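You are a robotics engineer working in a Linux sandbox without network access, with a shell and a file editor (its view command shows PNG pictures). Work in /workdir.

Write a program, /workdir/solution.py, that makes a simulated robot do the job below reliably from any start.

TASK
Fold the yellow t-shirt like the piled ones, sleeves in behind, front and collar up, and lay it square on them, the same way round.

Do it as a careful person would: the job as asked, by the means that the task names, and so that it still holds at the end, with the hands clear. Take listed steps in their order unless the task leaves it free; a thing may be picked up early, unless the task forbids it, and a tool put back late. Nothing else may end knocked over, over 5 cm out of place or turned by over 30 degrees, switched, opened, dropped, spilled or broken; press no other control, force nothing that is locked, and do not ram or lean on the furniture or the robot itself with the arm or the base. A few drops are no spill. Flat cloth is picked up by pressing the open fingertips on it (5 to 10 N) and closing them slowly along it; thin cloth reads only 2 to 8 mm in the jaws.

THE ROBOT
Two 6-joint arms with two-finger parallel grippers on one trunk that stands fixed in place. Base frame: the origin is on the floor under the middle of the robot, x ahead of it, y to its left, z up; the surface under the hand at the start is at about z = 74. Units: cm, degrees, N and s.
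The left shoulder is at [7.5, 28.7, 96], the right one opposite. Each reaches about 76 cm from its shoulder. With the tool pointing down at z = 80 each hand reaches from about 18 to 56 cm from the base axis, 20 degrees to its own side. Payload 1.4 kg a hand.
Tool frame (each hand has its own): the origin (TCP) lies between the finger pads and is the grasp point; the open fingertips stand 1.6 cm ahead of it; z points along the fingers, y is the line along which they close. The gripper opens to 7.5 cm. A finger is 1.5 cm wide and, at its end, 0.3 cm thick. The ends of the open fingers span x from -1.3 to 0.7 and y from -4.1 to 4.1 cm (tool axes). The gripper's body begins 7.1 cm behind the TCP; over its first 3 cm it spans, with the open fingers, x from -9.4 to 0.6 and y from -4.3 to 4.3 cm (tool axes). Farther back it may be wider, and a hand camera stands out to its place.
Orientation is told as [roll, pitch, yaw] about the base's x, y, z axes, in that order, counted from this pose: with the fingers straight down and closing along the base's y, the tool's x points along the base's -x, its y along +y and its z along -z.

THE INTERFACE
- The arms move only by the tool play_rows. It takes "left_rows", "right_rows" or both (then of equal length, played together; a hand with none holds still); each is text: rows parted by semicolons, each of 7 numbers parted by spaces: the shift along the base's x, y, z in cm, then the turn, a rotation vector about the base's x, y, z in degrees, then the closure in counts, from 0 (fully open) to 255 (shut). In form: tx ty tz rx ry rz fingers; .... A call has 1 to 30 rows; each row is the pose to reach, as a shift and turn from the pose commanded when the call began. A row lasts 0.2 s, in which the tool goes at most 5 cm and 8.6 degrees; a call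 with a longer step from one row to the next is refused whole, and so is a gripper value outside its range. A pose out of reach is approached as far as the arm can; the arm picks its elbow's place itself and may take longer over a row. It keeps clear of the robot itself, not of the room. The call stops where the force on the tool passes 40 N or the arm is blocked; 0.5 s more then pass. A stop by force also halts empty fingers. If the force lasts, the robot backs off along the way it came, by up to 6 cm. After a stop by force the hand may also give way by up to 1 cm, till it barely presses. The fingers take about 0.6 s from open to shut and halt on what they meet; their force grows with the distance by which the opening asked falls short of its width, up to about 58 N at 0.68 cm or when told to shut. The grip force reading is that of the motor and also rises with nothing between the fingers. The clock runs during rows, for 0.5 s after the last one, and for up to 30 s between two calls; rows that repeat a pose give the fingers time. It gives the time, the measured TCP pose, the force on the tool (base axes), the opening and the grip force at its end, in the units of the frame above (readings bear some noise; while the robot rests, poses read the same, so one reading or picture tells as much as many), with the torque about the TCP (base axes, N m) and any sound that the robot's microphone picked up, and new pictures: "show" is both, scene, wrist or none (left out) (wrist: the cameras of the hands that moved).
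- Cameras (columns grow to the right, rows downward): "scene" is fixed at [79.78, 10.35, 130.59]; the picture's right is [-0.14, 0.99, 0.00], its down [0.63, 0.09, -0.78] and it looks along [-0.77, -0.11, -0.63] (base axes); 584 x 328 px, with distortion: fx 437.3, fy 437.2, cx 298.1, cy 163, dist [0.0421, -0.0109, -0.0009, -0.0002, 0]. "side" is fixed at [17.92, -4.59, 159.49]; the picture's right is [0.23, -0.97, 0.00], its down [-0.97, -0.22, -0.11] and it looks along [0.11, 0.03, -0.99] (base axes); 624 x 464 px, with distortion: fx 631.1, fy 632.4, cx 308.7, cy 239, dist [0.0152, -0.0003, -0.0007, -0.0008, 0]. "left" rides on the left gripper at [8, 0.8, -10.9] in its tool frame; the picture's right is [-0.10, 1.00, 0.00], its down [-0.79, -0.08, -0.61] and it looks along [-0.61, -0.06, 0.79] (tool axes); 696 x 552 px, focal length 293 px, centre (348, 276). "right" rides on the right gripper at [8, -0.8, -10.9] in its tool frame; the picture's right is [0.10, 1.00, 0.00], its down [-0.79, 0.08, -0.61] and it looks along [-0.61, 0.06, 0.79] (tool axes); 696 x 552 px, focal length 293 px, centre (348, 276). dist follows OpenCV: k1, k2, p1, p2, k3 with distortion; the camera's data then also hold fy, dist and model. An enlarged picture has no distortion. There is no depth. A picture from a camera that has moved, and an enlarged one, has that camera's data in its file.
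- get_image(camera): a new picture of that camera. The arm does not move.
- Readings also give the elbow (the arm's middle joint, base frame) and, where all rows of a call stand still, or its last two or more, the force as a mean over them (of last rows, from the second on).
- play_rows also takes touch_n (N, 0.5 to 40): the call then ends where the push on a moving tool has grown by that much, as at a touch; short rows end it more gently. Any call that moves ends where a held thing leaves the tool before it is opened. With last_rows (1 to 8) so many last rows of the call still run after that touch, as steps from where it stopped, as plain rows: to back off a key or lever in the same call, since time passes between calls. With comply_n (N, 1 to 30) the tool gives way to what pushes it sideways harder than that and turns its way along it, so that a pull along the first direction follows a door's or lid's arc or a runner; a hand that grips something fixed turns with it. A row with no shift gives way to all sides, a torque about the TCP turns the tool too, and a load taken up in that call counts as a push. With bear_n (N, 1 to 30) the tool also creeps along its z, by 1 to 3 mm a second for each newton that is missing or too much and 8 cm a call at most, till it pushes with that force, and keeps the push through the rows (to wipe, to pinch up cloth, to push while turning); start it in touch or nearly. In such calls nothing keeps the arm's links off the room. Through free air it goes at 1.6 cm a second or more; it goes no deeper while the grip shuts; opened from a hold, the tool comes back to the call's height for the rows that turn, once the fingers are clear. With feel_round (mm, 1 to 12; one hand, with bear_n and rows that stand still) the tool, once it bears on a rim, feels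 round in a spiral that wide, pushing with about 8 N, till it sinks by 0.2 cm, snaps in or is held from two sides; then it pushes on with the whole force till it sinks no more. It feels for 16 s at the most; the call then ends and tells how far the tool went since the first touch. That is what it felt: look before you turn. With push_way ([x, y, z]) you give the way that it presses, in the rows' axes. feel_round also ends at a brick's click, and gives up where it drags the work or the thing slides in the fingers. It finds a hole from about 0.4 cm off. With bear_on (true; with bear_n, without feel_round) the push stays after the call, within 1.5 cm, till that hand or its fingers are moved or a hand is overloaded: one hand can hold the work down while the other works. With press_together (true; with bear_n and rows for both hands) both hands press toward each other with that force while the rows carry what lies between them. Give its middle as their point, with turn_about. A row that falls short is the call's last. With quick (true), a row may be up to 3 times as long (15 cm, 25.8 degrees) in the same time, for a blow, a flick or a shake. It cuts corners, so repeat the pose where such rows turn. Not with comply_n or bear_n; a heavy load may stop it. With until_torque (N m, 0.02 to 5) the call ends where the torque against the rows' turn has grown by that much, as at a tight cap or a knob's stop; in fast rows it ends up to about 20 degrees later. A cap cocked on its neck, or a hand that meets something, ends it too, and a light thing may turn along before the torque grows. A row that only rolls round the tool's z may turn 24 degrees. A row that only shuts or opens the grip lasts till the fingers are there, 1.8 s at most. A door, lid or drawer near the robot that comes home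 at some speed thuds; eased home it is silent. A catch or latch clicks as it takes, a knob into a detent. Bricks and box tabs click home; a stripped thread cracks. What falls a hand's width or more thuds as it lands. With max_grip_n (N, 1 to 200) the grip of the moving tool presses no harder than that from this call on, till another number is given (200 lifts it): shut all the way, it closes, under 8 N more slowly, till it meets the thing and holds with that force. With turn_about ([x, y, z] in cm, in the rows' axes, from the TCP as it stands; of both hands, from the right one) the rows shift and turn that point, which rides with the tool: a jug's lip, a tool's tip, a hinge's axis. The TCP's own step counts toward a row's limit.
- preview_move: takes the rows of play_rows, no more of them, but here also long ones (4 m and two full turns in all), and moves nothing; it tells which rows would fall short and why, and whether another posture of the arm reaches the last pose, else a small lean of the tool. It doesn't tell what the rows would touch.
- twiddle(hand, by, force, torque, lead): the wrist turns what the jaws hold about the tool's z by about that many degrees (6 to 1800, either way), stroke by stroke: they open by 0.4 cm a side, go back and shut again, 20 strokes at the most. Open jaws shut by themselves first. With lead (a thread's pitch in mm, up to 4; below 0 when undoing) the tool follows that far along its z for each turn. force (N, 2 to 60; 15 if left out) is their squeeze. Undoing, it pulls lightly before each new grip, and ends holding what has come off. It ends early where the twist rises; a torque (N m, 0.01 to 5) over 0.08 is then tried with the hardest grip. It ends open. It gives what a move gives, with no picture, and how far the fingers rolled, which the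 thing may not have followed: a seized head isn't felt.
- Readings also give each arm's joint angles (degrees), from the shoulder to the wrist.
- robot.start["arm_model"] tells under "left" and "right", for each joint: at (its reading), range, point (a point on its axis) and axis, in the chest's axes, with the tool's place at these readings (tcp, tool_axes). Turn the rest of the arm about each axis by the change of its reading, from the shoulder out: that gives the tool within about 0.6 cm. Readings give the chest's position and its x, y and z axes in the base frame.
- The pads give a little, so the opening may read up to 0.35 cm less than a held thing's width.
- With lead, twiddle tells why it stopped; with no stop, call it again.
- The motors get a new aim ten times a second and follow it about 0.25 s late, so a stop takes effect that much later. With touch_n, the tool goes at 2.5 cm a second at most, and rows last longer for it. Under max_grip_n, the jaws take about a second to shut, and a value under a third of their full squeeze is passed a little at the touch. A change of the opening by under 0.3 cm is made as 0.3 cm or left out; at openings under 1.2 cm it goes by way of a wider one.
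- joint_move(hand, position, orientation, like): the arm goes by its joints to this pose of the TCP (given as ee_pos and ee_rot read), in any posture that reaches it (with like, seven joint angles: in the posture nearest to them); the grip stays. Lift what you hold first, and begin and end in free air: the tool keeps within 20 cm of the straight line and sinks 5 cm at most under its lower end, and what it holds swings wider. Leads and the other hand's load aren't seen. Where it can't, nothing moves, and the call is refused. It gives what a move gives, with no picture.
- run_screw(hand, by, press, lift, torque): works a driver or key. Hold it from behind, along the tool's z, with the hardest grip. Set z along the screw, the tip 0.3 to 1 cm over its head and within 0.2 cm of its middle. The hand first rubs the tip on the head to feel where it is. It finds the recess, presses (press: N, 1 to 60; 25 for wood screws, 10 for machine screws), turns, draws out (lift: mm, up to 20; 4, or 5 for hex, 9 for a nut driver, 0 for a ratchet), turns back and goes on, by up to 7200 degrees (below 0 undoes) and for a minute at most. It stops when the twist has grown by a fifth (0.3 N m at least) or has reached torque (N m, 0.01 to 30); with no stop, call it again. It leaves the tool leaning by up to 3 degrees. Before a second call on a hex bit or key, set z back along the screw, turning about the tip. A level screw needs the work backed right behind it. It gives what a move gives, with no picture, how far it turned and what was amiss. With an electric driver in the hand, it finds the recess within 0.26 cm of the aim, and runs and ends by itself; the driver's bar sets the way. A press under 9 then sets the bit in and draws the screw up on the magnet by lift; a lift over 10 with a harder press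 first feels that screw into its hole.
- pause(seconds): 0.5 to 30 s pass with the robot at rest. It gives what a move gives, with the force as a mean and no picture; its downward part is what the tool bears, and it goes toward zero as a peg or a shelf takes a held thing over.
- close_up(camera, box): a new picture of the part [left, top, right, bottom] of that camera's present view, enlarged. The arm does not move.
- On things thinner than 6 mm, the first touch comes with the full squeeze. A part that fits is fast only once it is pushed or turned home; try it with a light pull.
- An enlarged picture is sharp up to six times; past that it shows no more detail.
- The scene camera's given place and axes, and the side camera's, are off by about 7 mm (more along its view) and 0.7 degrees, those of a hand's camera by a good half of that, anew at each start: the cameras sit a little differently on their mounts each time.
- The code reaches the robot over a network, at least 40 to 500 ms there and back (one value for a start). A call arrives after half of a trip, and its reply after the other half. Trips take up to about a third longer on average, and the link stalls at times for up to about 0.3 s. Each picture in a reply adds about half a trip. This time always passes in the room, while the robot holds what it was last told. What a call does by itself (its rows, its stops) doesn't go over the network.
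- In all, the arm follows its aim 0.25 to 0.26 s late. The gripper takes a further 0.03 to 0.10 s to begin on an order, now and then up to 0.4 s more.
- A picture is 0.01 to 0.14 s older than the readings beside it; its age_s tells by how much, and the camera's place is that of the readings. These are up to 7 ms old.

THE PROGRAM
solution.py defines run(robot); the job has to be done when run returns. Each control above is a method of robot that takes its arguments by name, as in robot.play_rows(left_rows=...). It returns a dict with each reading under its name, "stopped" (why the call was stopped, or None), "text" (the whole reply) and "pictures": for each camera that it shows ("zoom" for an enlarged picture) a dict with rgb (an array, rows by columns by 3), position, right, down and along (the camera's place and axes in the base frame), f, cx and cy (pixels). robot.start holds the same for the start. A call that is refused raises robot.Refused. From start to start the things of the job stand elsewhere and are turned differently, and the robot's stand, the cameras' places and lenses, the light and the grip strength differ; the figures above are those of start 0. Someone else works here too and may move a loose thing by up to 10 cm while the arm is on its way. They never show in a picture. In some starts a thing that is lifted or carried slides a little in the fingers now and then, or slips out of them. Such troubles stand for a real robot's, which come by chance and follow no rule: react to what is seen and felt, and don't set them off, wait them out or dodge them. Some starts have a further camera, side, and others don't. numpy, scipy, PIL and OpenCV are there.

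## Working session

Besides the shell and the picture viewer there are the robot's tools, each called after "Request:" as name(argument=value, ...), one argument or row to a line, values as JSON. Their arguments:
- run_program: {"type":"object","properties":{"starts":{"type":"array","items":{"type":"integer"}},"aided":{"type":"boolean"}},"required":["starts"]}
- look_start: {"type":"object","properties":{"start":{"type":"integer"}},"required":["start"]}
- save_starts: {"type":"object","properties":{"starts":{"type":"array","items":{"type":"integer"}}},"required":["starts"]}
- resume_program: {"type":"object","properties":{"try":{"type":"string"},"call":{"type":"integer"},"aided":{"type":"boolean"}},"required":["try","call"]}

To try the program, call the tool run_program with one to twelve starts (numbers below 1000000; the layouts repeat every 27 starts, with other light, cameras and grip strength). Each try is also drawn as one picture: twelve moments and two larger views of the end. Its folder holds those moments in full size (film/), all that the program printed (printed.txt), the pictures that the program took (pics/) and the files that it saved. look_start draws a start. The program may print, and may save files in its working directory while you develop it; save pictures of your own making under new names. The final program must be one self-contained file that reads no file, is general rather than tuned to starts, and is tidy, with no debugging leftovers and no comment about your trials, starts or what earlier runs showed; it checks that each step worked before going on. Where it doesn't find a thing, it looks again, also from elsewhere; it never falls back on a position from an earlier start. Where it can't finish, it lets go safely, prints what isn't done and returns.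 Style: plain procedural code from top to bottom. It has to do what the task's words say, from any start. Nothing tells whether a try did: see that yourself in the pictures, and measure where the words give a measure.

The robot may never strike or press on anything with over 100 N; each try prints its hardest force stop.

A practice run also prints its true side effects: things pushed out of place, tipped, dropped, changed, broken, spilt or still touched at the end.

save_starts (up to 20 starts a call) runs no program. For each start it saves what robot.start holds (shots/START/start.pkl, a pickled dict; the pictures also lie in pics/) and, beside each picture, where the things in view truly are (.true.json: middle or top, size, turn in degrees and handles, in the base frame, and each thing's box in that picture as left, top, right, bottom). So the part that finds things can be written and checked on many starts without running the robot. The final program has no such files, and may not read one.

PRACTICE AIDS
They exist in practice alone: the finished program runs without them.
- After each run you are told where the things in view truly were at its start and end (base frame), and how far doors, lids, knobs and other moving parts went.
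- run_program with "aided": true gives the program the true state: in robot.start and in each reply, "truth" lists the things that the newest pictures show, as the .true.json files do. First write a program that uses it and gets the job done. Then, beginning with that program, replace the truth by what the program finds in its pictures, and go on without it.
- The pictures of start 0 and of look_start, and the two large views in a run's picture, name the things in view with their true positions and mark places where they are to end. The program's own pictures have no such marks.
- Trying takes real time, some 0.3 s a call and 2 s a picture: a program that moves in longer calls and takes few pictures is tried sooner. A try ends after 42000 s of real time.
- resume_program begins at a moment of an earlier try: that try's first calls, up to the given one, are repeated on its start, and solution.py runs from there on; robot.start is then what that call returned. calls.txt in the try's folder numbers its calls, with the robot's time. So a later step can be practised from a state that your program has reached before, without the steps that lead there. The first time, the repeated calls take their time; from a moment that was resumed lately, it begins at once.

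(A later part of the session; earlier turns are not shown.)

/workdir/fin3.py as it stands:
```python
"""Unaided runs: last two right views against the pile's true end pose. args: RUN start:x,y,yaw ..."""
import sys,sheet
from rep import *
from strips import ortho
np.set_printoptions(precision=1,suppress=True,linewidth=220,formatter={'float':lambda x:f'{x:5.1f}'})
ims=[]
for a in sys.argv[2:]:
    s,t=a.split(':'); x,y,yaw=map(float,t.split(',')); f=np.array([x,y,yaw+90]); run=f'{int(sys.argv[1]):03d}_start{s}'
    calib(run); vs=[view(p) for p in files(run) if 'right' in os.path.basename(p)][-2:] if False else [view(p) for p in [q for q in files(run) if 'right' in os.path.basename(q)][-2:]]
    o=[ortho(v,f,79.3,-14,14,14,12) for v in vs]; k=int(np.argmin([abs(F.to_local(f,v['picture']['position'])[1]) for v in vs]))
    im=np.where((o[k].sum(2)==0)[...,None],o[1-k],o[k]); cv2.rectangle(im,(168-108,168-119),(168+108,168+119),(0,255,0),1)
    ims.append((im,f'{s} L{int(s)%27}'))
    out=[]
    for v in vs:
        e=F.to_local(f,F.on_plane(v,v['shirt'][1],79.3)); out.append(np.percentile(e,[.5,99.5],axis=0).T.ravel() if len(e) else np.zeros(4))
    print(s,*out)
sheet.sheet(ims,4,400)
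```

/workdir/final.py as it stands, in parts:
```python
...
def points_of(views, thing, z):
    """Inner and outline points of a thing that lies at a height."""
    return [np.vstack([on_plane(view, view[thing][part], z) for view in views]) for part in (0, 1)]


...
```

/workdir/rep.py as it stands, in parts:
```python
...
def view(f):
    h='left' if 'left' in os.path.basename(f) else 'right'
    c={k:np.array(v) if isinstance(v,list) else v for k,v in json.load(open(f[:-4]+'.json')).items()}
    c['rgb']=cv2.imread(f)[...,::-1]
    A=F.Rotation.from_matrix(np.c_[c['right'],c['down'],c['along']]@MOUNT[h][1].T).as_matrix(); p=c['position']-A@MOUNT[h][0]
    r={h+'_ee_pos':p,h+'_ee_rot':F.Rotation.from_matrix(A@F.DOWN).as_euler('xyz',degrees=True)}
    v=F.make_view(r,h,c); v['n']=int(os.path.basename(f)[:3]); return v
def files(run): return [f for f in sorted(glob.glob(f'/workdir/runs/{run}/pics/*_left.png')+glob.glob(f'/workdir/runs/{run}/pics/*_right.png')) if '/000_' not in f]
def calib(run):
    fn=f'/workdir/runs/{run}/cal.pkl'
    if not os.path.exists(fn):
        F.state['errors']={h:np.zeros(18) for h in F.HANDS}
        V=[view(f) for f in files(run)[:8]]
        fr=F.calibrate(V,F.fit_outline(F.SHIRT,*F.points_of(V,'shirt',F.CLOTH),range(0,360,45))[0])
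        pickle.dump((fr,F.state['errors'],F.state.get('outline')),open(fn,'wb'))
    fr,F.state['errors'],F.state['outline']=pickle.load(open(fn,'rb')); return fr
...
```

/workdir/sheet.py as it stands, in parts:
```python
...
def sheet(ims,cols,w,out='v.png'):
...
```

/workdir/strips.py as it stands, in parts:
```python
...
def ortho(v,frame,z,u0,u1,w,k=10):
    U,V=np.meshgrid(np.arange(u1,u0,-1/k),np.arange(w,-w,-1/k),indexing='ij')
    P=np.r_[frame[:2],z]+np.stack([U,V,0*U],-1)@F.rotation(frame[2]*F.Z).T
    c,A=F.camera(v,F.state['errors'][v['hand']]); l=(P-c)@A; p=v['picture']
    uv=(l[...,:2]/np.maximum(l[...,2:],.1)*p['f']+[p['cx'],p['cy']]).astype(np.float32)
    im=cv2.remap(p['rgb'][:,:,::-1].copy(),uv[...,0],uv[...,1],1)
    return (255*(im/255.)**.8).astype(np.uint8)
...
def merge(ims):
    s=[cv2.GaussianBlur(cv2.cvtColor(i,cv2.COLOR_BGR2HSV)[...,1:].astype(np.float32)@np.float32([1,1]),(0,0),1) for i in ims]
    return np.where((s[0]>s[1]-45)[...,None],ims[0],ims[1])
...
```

View /workdir/v.png

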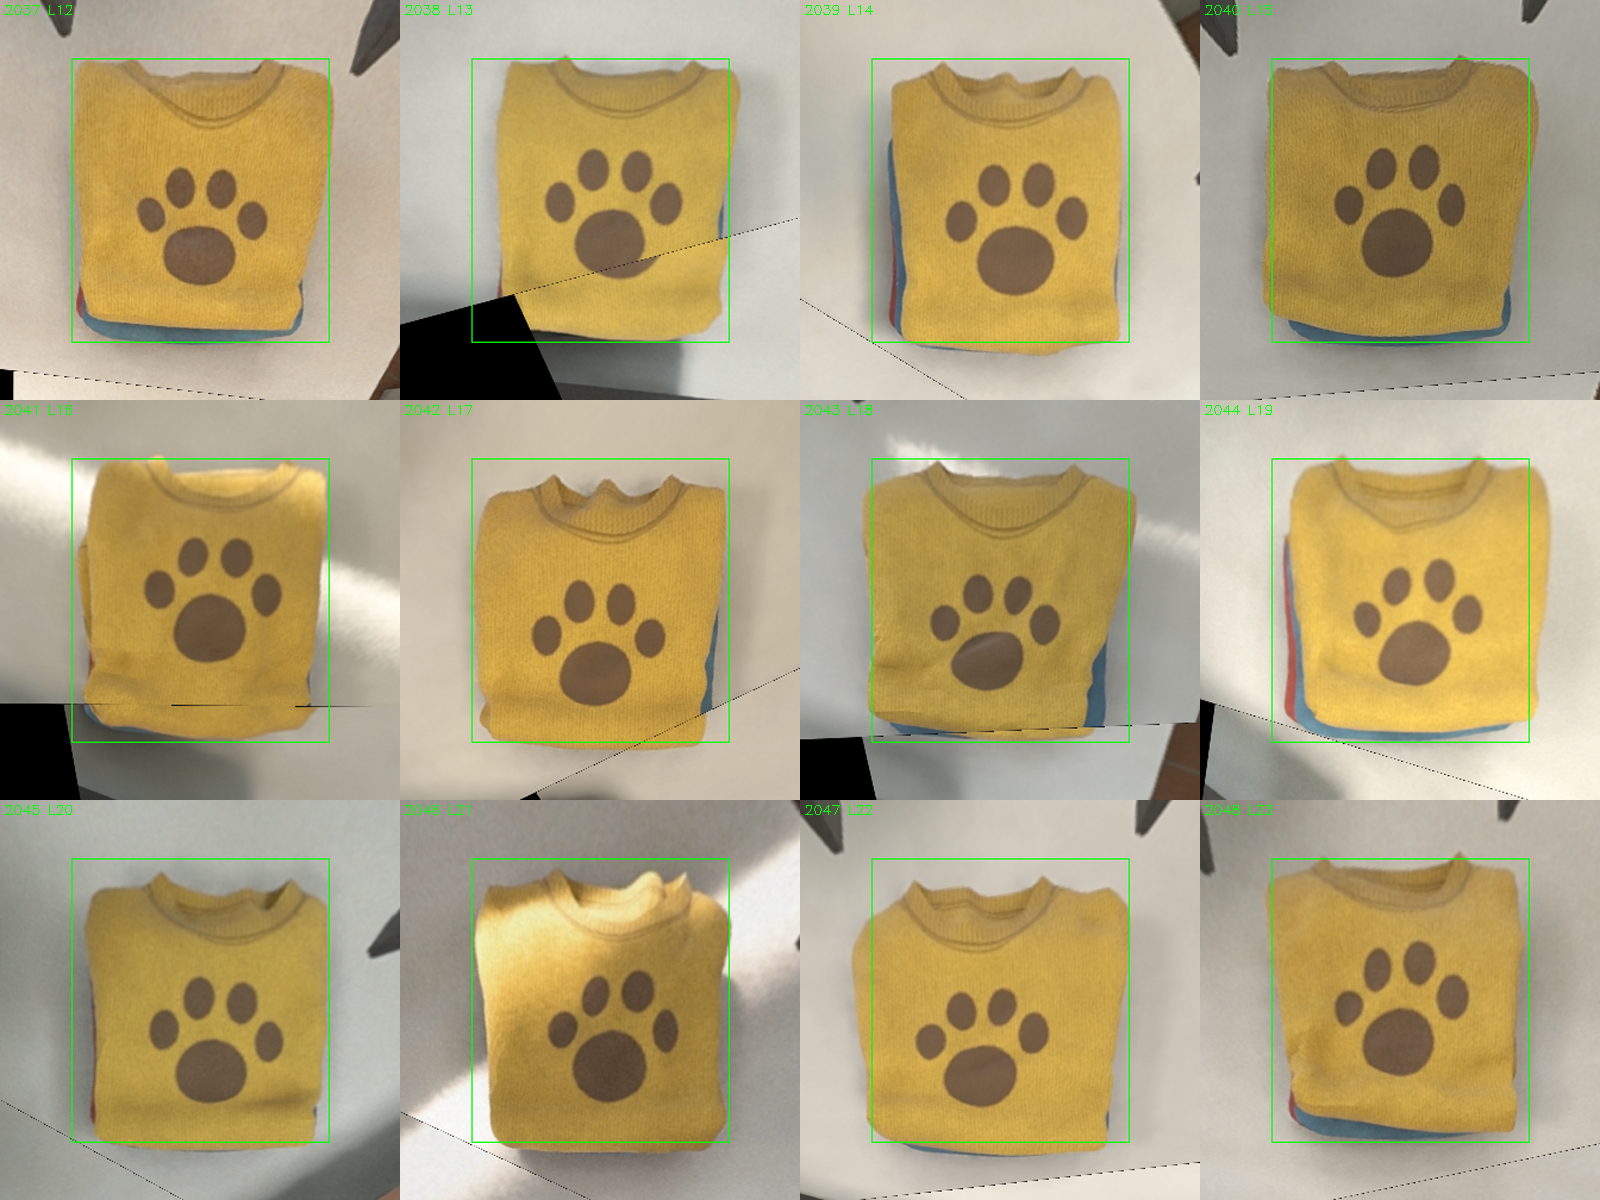

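Request:
run_program(
  starts=[2049,2050,2051,2062,2059,2055,2071,2073,2074,2065,2067,2053],
)

```text
start 2049: the program ran to its end; ended at 191 s after 104 calls; force stops 0; side effects: none; picture: runs/038_start2049/film.png
truly, at the start (base frame, cm): yellow t-shirt middle [42.7, 4.4, 74.2], its own corners (two of the hem, then the upper outer ends) [[20.2, 16.3, 74.2], [24.6, -13.5, 74.2], [56.0, -16.9, 74.3], [49.3, 28.6, 74.3]], the middle of its top edge [60.5, 7.0, 74.2], 100% lying open; folded blue t-shirt middle [35.1, -40.5, 77.0], turned -76.0 degrees; folded red t-shirt middle [35.5, -39.5, 75.0], turned -78.0 degrees; washing basket middle [51.8, 44.8, 77.5], turned -90.0 degrees
truly, at the end (base frame, cm): yellow t-shirt middle [35.0, -40.1, 79.6], its own corners (two of the hem, then the upper outer ends) [[40.0, -38.0, 78.9], [43.8, -41.5, 78.5], [38.1, -38.6, 79.8], [41.8, -40.9, 80.3]], the middle of its top edge [44.8, -38.4, 78.1], 28% lying open; folded blue t-shirt middle [35.1, -40.5, 77.0], turned -75.0 degrees; folded red t-shirt middle [35.5, -39.5, 75.0], turned -78.0 degrees; washing basket middle [51.8, 44.8, 77.5], turned -90.0 degrees
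The folded t-shirt measures 19.2 by 18.5 cm; its edges are up to 1.3 cm off the pile's.

start 2050: the program ran to its end; ended at 218 s after 115 calls; force stops 0; side effects: none; picture: runs/038_start2050/film.png
truly, at the start (base frame, cm): yellow t-shirt middle [42.8, 1.7, 74.2], its own corners (two of the hem, then the upper outer ends) [[22.8, 17.4, 74.2], [21.8, -12.7, 74.2], [52.1, -21.6, 74.3], [53.6, 24.4, 74.3]], the middle of its top edge [60.8, 1.1, 74.2], 100% lying open; washing basket middle [51.8, 44.8, 77.5], turned -90.0 degrees; folded blue t-shirt middle [44.1, -41.9, 77.0], turned -95.0 degrees; folded red t-shirt middle [44.6, -41.4, 75.0], turned -98.0 degrees
truly, at the end (base frame, cm): yellow t-shirt middle [43.7, -42.0, 79.5], its own corners (two of the hem, then the upper outer ends) [[50.8, -41.9, 78.9], [51.7, -47.4, 78.5], [48.6, -41.5, 78.9], [48.8, -45.8, 80.3]], the middle of its top edge [53.4, -43.4, 78.9], 27% lying open; folded blue t-shirt middle [44.3, -42.3, 77.0], turned -98.0 degrees; folded red t-shirt middle [44.9, -42.2, 75.0], turned -100.0 degrees; washing basket middle [51.8, 44.8, 77.5], turned -90.0 degrees
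The folded t-shirt measures 19.4 by 19.1 cm; its edges are up to 1.1 cm off the pile's.

start 2051: the program ran to its end; ended at 231 s after 117 calls; force stops 0; side effects: none; picture: runs/038_start2051/film.png
truly, at the start (base frame, cm): yellow t-shirt middle [40.7, -3.0, 74.2], its own corners (two of the hem, then the upper outer ends) [[19.6, 11.3, 74.2], [20.8, -18.8, 74.2], [51.6, -25.6, 74.3], [49.9, 20.4, 74.3]], the middle of its top edge [58.7, -2.3, 74.2], 100% lying open; folded blue t-shirt middle [38.6, -46.8, 77.0], turned -80.0 degrees; folded red t-shirt middle [39.1, -45.9, 75.0], turned -82.0 degrees; washing basket middle [46.8, 39.8, 77.5], turned -90.0 degrees
truly, at the end (base frame, cm): yellow t-shirt middle [38.6, -46.9, 79.6], its own corners (two of the hem, then the upper outer ends) [[43.7, -43.8, 78.4], [46.5, -50.6, 78.4], [42.6, -43.7, 79.0], [44.8, -50.8, 79.7]], the middle of its top edge [49.1, -45.9, 77.7], 27% lying open; folded blue t-shirt middle [38.7, -47.1, 77.0], turned -83.0 degrees; folded red t-shirt middle [39.2, -46.6, 75.0], turned -86.0 degrees; washing basket middle [46.8, 39.8, 77.5], turned -90.0 degrees
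The folded t-shirt measures 19.6 by 18.3 cm; its edges are up to 1.4 cm off the pile's.

start 2062: the program ran to its end; ended at 268 s after 128 calls; force stops 0; side effects: none; picture: runs/038_start2062/film.png
truly, at the start (base frame, cm): yellow t-shirt middle [53.3, 0.3, 74.2], its own corners (two of the hem, then the upper outer ends) [[32.7, 15.2, 74.2], [32.9, -14.9, 74.2], [63.5, -22.6, 74.3], [63.2, 23.4, 74.3]], the middle of its top edge [71.3, 0.4, 74.2], 100% lying open; folded blue t-shirt middle [36.1, -40.7, 77.0], turned -90.0 degrees; folded red t-shirt middle [36.6, -40.2, 75.0], turned -93.0 degrees; washing basket middle [56.8, 44.8, 77.5], turned -90.0 degrees
truly, at the end (base frame, cm): yellow t-shirt middle [35.5, -40.4, 79.7], its own corners (two of the hem, then the upper outer ends) [[41.7, -39.3, 78.9], [43.1, -42.8, 79.1], [38.9, -37.8, 80.0], [40.2, -44.9, 80.8]], the middle of its top edge [45.2, -41.7, 78.2], 27% lying open; folded blue t-shirt middle [36.5, -40.3, 77.0], turned -90.0 degrees; folded red t-shirt middle [37.0, -40.3, 75.0], turned -94.0 degrees; washing basket middle [56.8, 44.8, 77.5], turned -90.0 degrees
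The folded t-shirt measures 19.9 by 18.0 cm; its edges are up to 0.9 cm off the pile's.

start 2059: the program ran to its end; ended at 212 s after 117 calls; force stops 0; side effects: none; picture: runs/038_start2059/film.png
truly, at the start (base frame, cm): yellow t-shirt middle [46.0, 0.3, 74.2], its own corners (two of the hem, then the upper outer ends) [[24.8, 14.4, 74.2], [26.2, -15.7, 74.2], [57.1, -22.2, 74.3], [55.0, 23.8, 74.3]], the middle of its top edge [64.0, 1.2, 74.2], 100% lying open; folded blue t-shirt middle [40.0, -42.8, 77.0], turned -81.0 degrees; folded red t-shirt middle [40.5, -41.8, 75.0], turned -83.0 degrees; washing basket middle [56.8, 39.8, 77.5], turned -90.0 degrees
truly, at the end (base frame, cm): yellow t-shirt middle [39.0, -42.8, 79.4], its own corners (two of the hem, then the upper outer ends) [[45.7, -40.6, 78.7], [46.5, -47.2, 78.6], [43.0, -43.7, 78.8], [45.5, -43.4, 79.0]], the middle of its top edge [48.9, -42.4, 78.2], 29% lying open; folded blue t-shirt middle [39.7, -43.7, 77.0], turned -88.0 degrees; folded red t-shirt middle [40.5, -42.5, 75.0], turned -88.0 degrees; washing basket middle [56.8, 39.8, 77.5], turned -90.0 degrees
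The folded t-shirt measures 19.8 by 20.1 cm; its edges are up to 2.6 cm off the pile's.
Not done: the yellow t-shirt isn't folded and laid square on the pile: its edges are too far off the pile's.

start 2055: the program ran to its end; ended at 240 s after 117 calls; force stops 0; side effects: none; picture: runs/038_start2055/film.png
truly, at the start (base frame, cm): yellow t-shirt middle [38.9, 0.1, 74.2], its own corners (two of the hem, then the upper outer ends) [[17.7, 14.1, 74.2], [19.2, -15.9, 74.2], [50.1, -22.3, 74.3], [47.8, 23.6, 74.3]], the middle of its top edge [56.9, 1.0, 74.2], 100% lying open; folded blue t-shirt middle [38.0, -43.0, 77.0], turned -62.0 degrees; folded red t-shirt middle [38.1, -42.2, 75.0], turned -65.0 degrees; washing basket middle [51.8, 39.8, 77.5], turned -90.0 degrees
truly, at the end (base frame, cm): yellow t-shirt middle [38.3, -42.7, 79.4], its own corners (two of the hem, then the upper outer ends) [[42.4, -38.1, 78.5], [45.6, -43.6, 78.6], [42.6, -36.4, 78.2], [45.5, -43.3, 79.7]], the middle of its top edge [47.0, -37.5, 76.5], 28% lying open; folded blue t-shirt middle [37.8, -42.8, 77.0], turned -63.0 degrees; folded red t-shirt middle [38.2, -42.4, 75.0], turned -66.0 degrees; washing basket middle [51.8, 39.8, 77.5], turned -90.0 degrees
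The folded t-shirt measures 19.7 by 18.8 cm; its edges are up to 1.4 cm off the pile's.

start 2071: the program ran to its end; ended at 214 s after 109 calls; force stops 0; side effects: none; picture: runs/038_start2071/film.png
truly, at the start (base frame, cm): yellow t-shirt middle [41.2, 10.0, 74.2], its own corners (two of the hem, then the upper outer ends) [[18.0, 20.5, 74.2], [24.2, -9.0, 74.2], [55.8, -10.4, 74.3], [46.3, 34.6, 74.3]], the middle of its top edge [58.8, 13.7, 74.2], 100% lying open; folded blue t-shirt middle [32.9, -33.1, 77.0], turned -52.0 degrees; folded red t-shirt middle [32.8, -32.9, 75.0], turned -55.0 degrees; washing basket middle [46.8, 49.8, 77.5], turned -90.0 degrees
truly, at the end (base frame, cm): yellow t-shirt middle [35.1, -33.5, 79.7], its own corners (two of the hem, then the upper outer ends) [[38.4, -29.0, 78.5], [41.3, -29.5, 79.1], [36.4, -30.2, 79.9], [42.4, -33.0, 80.1]], the middle of its top edge [43.8, -27.9, 77.9], 27% lying open; folded blue t-shirt middle [35.0, -33.3, 77.0], turned -52.0 degrees; folded red t-shirt middle [34.9, -33.0, 75.0], turned -55.0 degrees; washing basket middle [46.8, 49.8, 77.5], turned -90.0 degrees
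The folded t-shirt measures 19.7 by 17.4 cm; its edges are up to 1.5 cm off the pile's.

start 2073: the program ran to its end; ended at 221 s after 126 calls; force stops 0; side effects: none; picture: runs/038_start2073/film.png
truly, at the start (base frame, cm): yellow t-shirt middle [42.0, -1.2, 74.2], its own corners (two of the hem, then the upper outer ends) [[18.6, 9.0, 74.2], [25.3, -20.4, 74.2], [56.9, -21.4, 74.3], [46.7, 23.5, 74.3]], the middle of its top edge [59.5, 2.8, 74.2], 100% lying open; folded blue t-shirt middle [40.1, -42.6, 77.0], turned -119.0 degrees; folded red t-shirt middle [40.3, -42.3, 75.0], turned -121.0 degrees
truly, at the end (base frame, cm): yellow t-shirt middle [39.4, -42.0, 79.7], its own corners (two of the hem, then the upper outer ends) [[46.3, -44.9, 78.5], [42.5, -47.2, 78.6], [41.2, -45.6, 79.5], [46.1, -46.5, 78.2]], the middle of its top edge [46.0, -49.7, 78.2], 28% lying open; folded blue t-shirt middle [40.3, -42.8, 77.0], turned -131.0 degrees; folded red t-shirt middle [40.6, -42.3, 75.0], turned -130.0 degrees; washing basket middle [51.8, 39.8, 77.5], turned -90.0 degrees
The folded t-shirt measures 19.4 by 19.4 cm; its edges are up to 2.0 cm off the pile's.

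start 2074: the program ran to its end; ended at 174 s after 96 calls; force stops 0; side effects: none; picture: runs/038_start2074/film.png
truly, at the start (base frame, cm): yellow t-shirt middle [48.1, 5.1, 74.2], its own corners (two of the hem, then the upper outer ends) [[25.7, 17.2, 74.2], [29.8, -12.7, 74.2], [61.2, -16.3, 74.3], [54.9, 29.2, 74.3]], the middle of its top edge [65.9, 7.5, 74.2], 100% lying open; folded blue t-shirt middle [36.9, -35.7, 77.0], turned -75.0 degrees; folded red t-shirt middle [37.3, -34.7, 75.0], turned -78.0 degrees
truly, at the end (base frame, cm): yellow t-shirt middle [36.2, -35.2, 79.6], its own corners (two of the hem, then the upper outer ends) [[44.1, -32.7, 78.5], [43.9, -37.6, 78.8], [41.4, -32.7, 79.6], [42.2, -36.0, 80.3]], the middle of its top edge [44.6, -31.7, 78.3], 28% lying open; folded blue t-shirt middle [36.8, -35.7, 77.0], turned -75.0 degrees; folded red t-shirt middle [37.2, -34.7, 75.0], turned -78.0 degrees; washing basket middle [56.8, 44.8, 77.5], turned -90.0 degrees
The folded t-shirt measures 18.7 by 20.5 cm; its edges are up to 2.5 cm off the pile's.
Not done: the yellow t-shirt isn't folded and laid square on the pile: its edges are too far off the pile's.

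start 2065: the program ran to its end; ended at 203 s after 108 calls; force stops 0; side effects: none; picture: runs/038_start2065/film.png
truly, at the start (base frame, cm): yellow t-shirt middle [41.1, 5.0, 74.2], its own corners (two of the hem, then the upper outer ends) [[20.5, 20.0, 74.2], [20.7, -10.2, 74.2], [51.3, -18.0, 74.3], [51.0, 28.1, 74.3]], the middle of its top edge [59.1, 5.1, 74.2], 100% lying open; folded blue t-shirt middle [25.2, -32.8, 77.0], turned -84.0 degrees; folded red t-shirt middle [25.8, -32.0, 75.0], turned -87.0 degrees; washing basket middle [46.8, 49.8, 77.5], turned -90.0 degrees
truly, at the end (base frame, cm): yellow t-shirt middle [28.7, -32.9, 79.7], its own corners (two of the hem, then the upper outer ends) [[35.4, -28.9, 78.4], [35.8, -34.8, 78.5], [32.5, -29.6, 79.8], [35.0, -35.7, 80.0]], the middle of its top edge [38.8, -32.8, 78.0], 28% lying open; folded blue t-shirt middle [28.6, -32.8, 77.0], turned -84.0 degrees; folded red t-shirt middle [29.2, -32.0, 75.0], turned -87.0 degrees; washing basket middle [46.8, 49.8, 77.5], turned -90.0 degrees
The folded t-shirt measures 19.6 by 18.8 cm; its edges are up to 1.4 cm off the pile's.

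start 2067: the program ran to its end; ended at 236 s after 124 calls; force stops 0; side effects: none; picture: runs/038_start2067/film.png
truly, at the start (base frame, cm): yellow t-shirt middle [41.5, -5.9, 74.2], its own corners (two of the hem, then the upper outer ends) [[20.9, 9.1, 74.2], [21.0, -21.0, 74.2], [51.6, -28.9, 74.3], [51.5, 17.1, 74.3]], the middle of its top edge [59.5, -5.8, 74.2], 100% lying open; folded blue t-shirt middle [42.1, -49.3, 77.0], turned -68.0 degrees; folded red t-shirt middle [42.3, -48.3, 75.0], turned -71.0 degrees
truly, at the end (base frame, cm): yellow t-shirt middle [40.6, -48.7, 79.4], its own corners (two of the hem, then the upper outer ends) [[47.3, -43.1, 78.8], [48.1, -48.3, 79.1], [44.9, -45.5, 78.6], [45.8, -51.3, 80.1]], the middle of its top edge [51.2, -47.3, 77.9], 29% lying open; folded blue t-shirt middle [41.1, -49.4, 77.0], turned -74.0 degrees; folded red t-shirt middle [41.7, -49.0, 75.0], turned -76.0 degrees; washing basket middle [51.8, 34.8, 77.5], turned -90.0 degrees
The folded t-shirt measures 20.2 by 19.1 cm; its edges are up to 1.4 cm off the pile's.

start 2053: the program ran to its end; ended at 184 s after 95 calls; force stops 0; side effects: none; picture: runs/038_start2053/film.png
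truly, at the start (base frame, cm): yellow t-shirt middle [39.9, 2.8, 74.2], its own corners (two of the hem, then the upper outer ends) [[20.2, 18.9, 74.2], [18.6, -11.1, 74.2], [48.7, -20.7, 74.3], [51.2, 25.2, 74.3]], the middle of its top edge [57.9, 1.8, 74.2], 100% lying open; folded blue t-shirt middle [33.4, -41.2, 77.0], turned -65.0 degrees; folded red t-shirt middle [33.6, -40.2, 75.0], turned -68.0 degrees; washing basket middle [46.8, 44.8, 77.5], turned -90.0 degrees
truly, at the end (base frame, cm): yellow t-shirt middle [34.1, -40.5, 79.4], its own corners (two of the hem, then the upper outer ends) [[37.4, -33.9, 78.3], [39.3, -39.5, 78.5], [38.5, -35.2, 78.2], [41.0, -42.9, 80.2]], the middle of its top edge [43.1, -36.9, 76.4], 28% lying open; folded blue t-shirt middle [33.4, -41.2, 77.0], turned -65.0 degrees; folded red t-shirt middle [33.6, -40.2, 75.0], turned -68.0 degrees; washing basket middle [46.8, 44.8, 77.5], turned -90.0 degrees
The folded t-shirt measures 19.4 by 18.5 cm; its edges are up to 1.6 cm off the pile's.
```

```bash
cd /workdir; cp v.png v037.png; python3 fin3.py 38 2049:35.1,-40.5,-75 2050:44.3,-42.3,-98 2051:38.7,-47.1,-83 2062:36.5,-40.3,-90 2059:39.7,-43.7,-88 2055:37.8,-42.8,-63 2071:35.0,-33.3,-52 2073:40.3,-42.8,-131 2074:36.8,-35.7,-75 2065:28.6,-32.8,-84 2067:41.1,-49.4,-74 2053:33.4,-41.2,-65
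```

```text
2049 [ -9.6   9.7  -8.5   9.8] [ -9.4   9.2  -8.4   9.8]
2050 [ -9.4   9.7  -9.3   9.2] [ -9.3   9.6  -8.8   9.4]
2051 [ -9.7   9.8 -10.0   8.2] [ -9.3   9.6  -9.3   8.5]
2062 [-10.9   8.9  -9.5   7.7] [-10.7   8.6  -9.7   8.1]
2059 [ -9.6  10.1  -8.9  10.4] [ -9.5  10.0  -8.5  10.4]
2055 [ -8.7  11.0 -10.1   8.9] [ -8.5  10.6  -9.6   8.7]
2071 [ -9.3  10.6  -9.2   8.1] [ -8.9   9.9  -9.3   7.9]
2073 [-10.6   8.9  -9.6   9.2] [-10.5   9.2  -9.7   9.3]
2074 [-10.5   8.4  -9.4  11.1] [-10.6   7.6  -9.3  10.4]
2065 [ -9.5  10.2 -10.3   7.9] [ -6.2   9.9 -10.4   8.3]
2067 [-10.0  10.3  -9.3   9.2] [ -9.5  10.1  -9.0   9.7]
2053 [ -8.9  10.3  -9.2   9.2] [ -8.6  10.2  -8.8   9.1]
```

View /workdir/v.png

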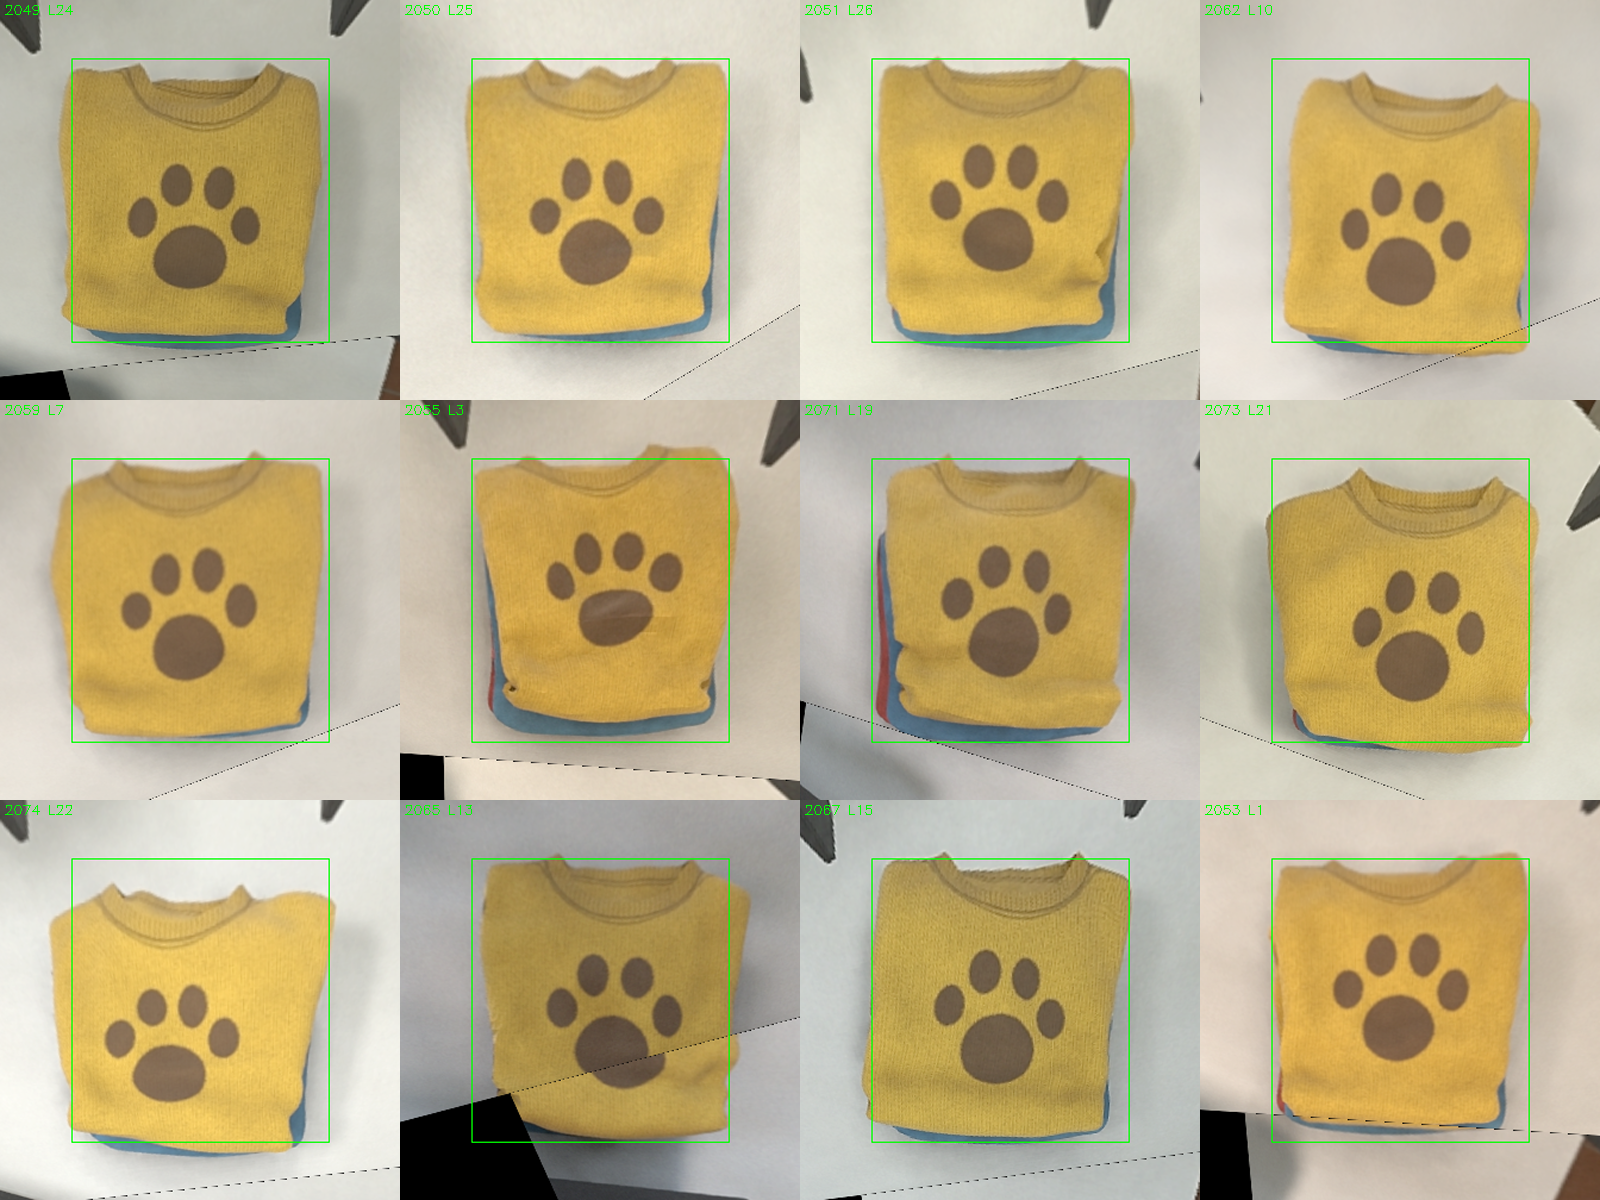

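```bash
cd /workdir && cp v.png v038.png; cat > st3.py <<'E'
"""Unaided runs: strips after each side fold, hanging view."""
import sys,sheet
from rep import *
from strips import ortho,merge
def stages(run):
    fr=calib(run); fs=files(run); V=[view(f) for f in fs[8:]]
    pairs=[(a,b) for a,b in zip(V,V[1:]) if a['hand']=='left' and b['hand']=='right' and b['n']-a['n']<=2 and a['position'][2]>92 and b['position'][2]>92]
    R=[v for v in V if v['hand']=='right']
    low=[i for i,v in enumerate(R) if v['position'][2]<85 and v['position'][1]<-20 and v['n']>pairs[-1][1]['n']]
    return fr,pairs[-2:],R[low[0]-1],R[low[0]]
if __name__=='__main__':
    ims=[]
    for s in sys.argv[1:]:
        run=os.path.basename(glob.glob(f'runs/03[6-9]_start{s}')[0])
        fr,pairs,hang,laid=stages(run)
        for vs in pairs:
            inner,edge=F.points_of(vs,'shirt',74.5); c=(np.percentile(edge[:,:2],2,0)+np.percentile(edge[:,:2],98,0))/2
            ims.append((merge([ortho(v,np.r_[c,fr[2]],74.7,-23,23,20) for v in vs]),f'{s} L{int(s)%27}'))
        ims.append((hang['picture']['rgb'][:460,100:500,::-1].copy(),s))
    sheet.sheet(ims,6,310)
E
python3 st3.py 2032 2059 2047 2074 2029 2034 2062 2028
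```

```text
(no output)
```

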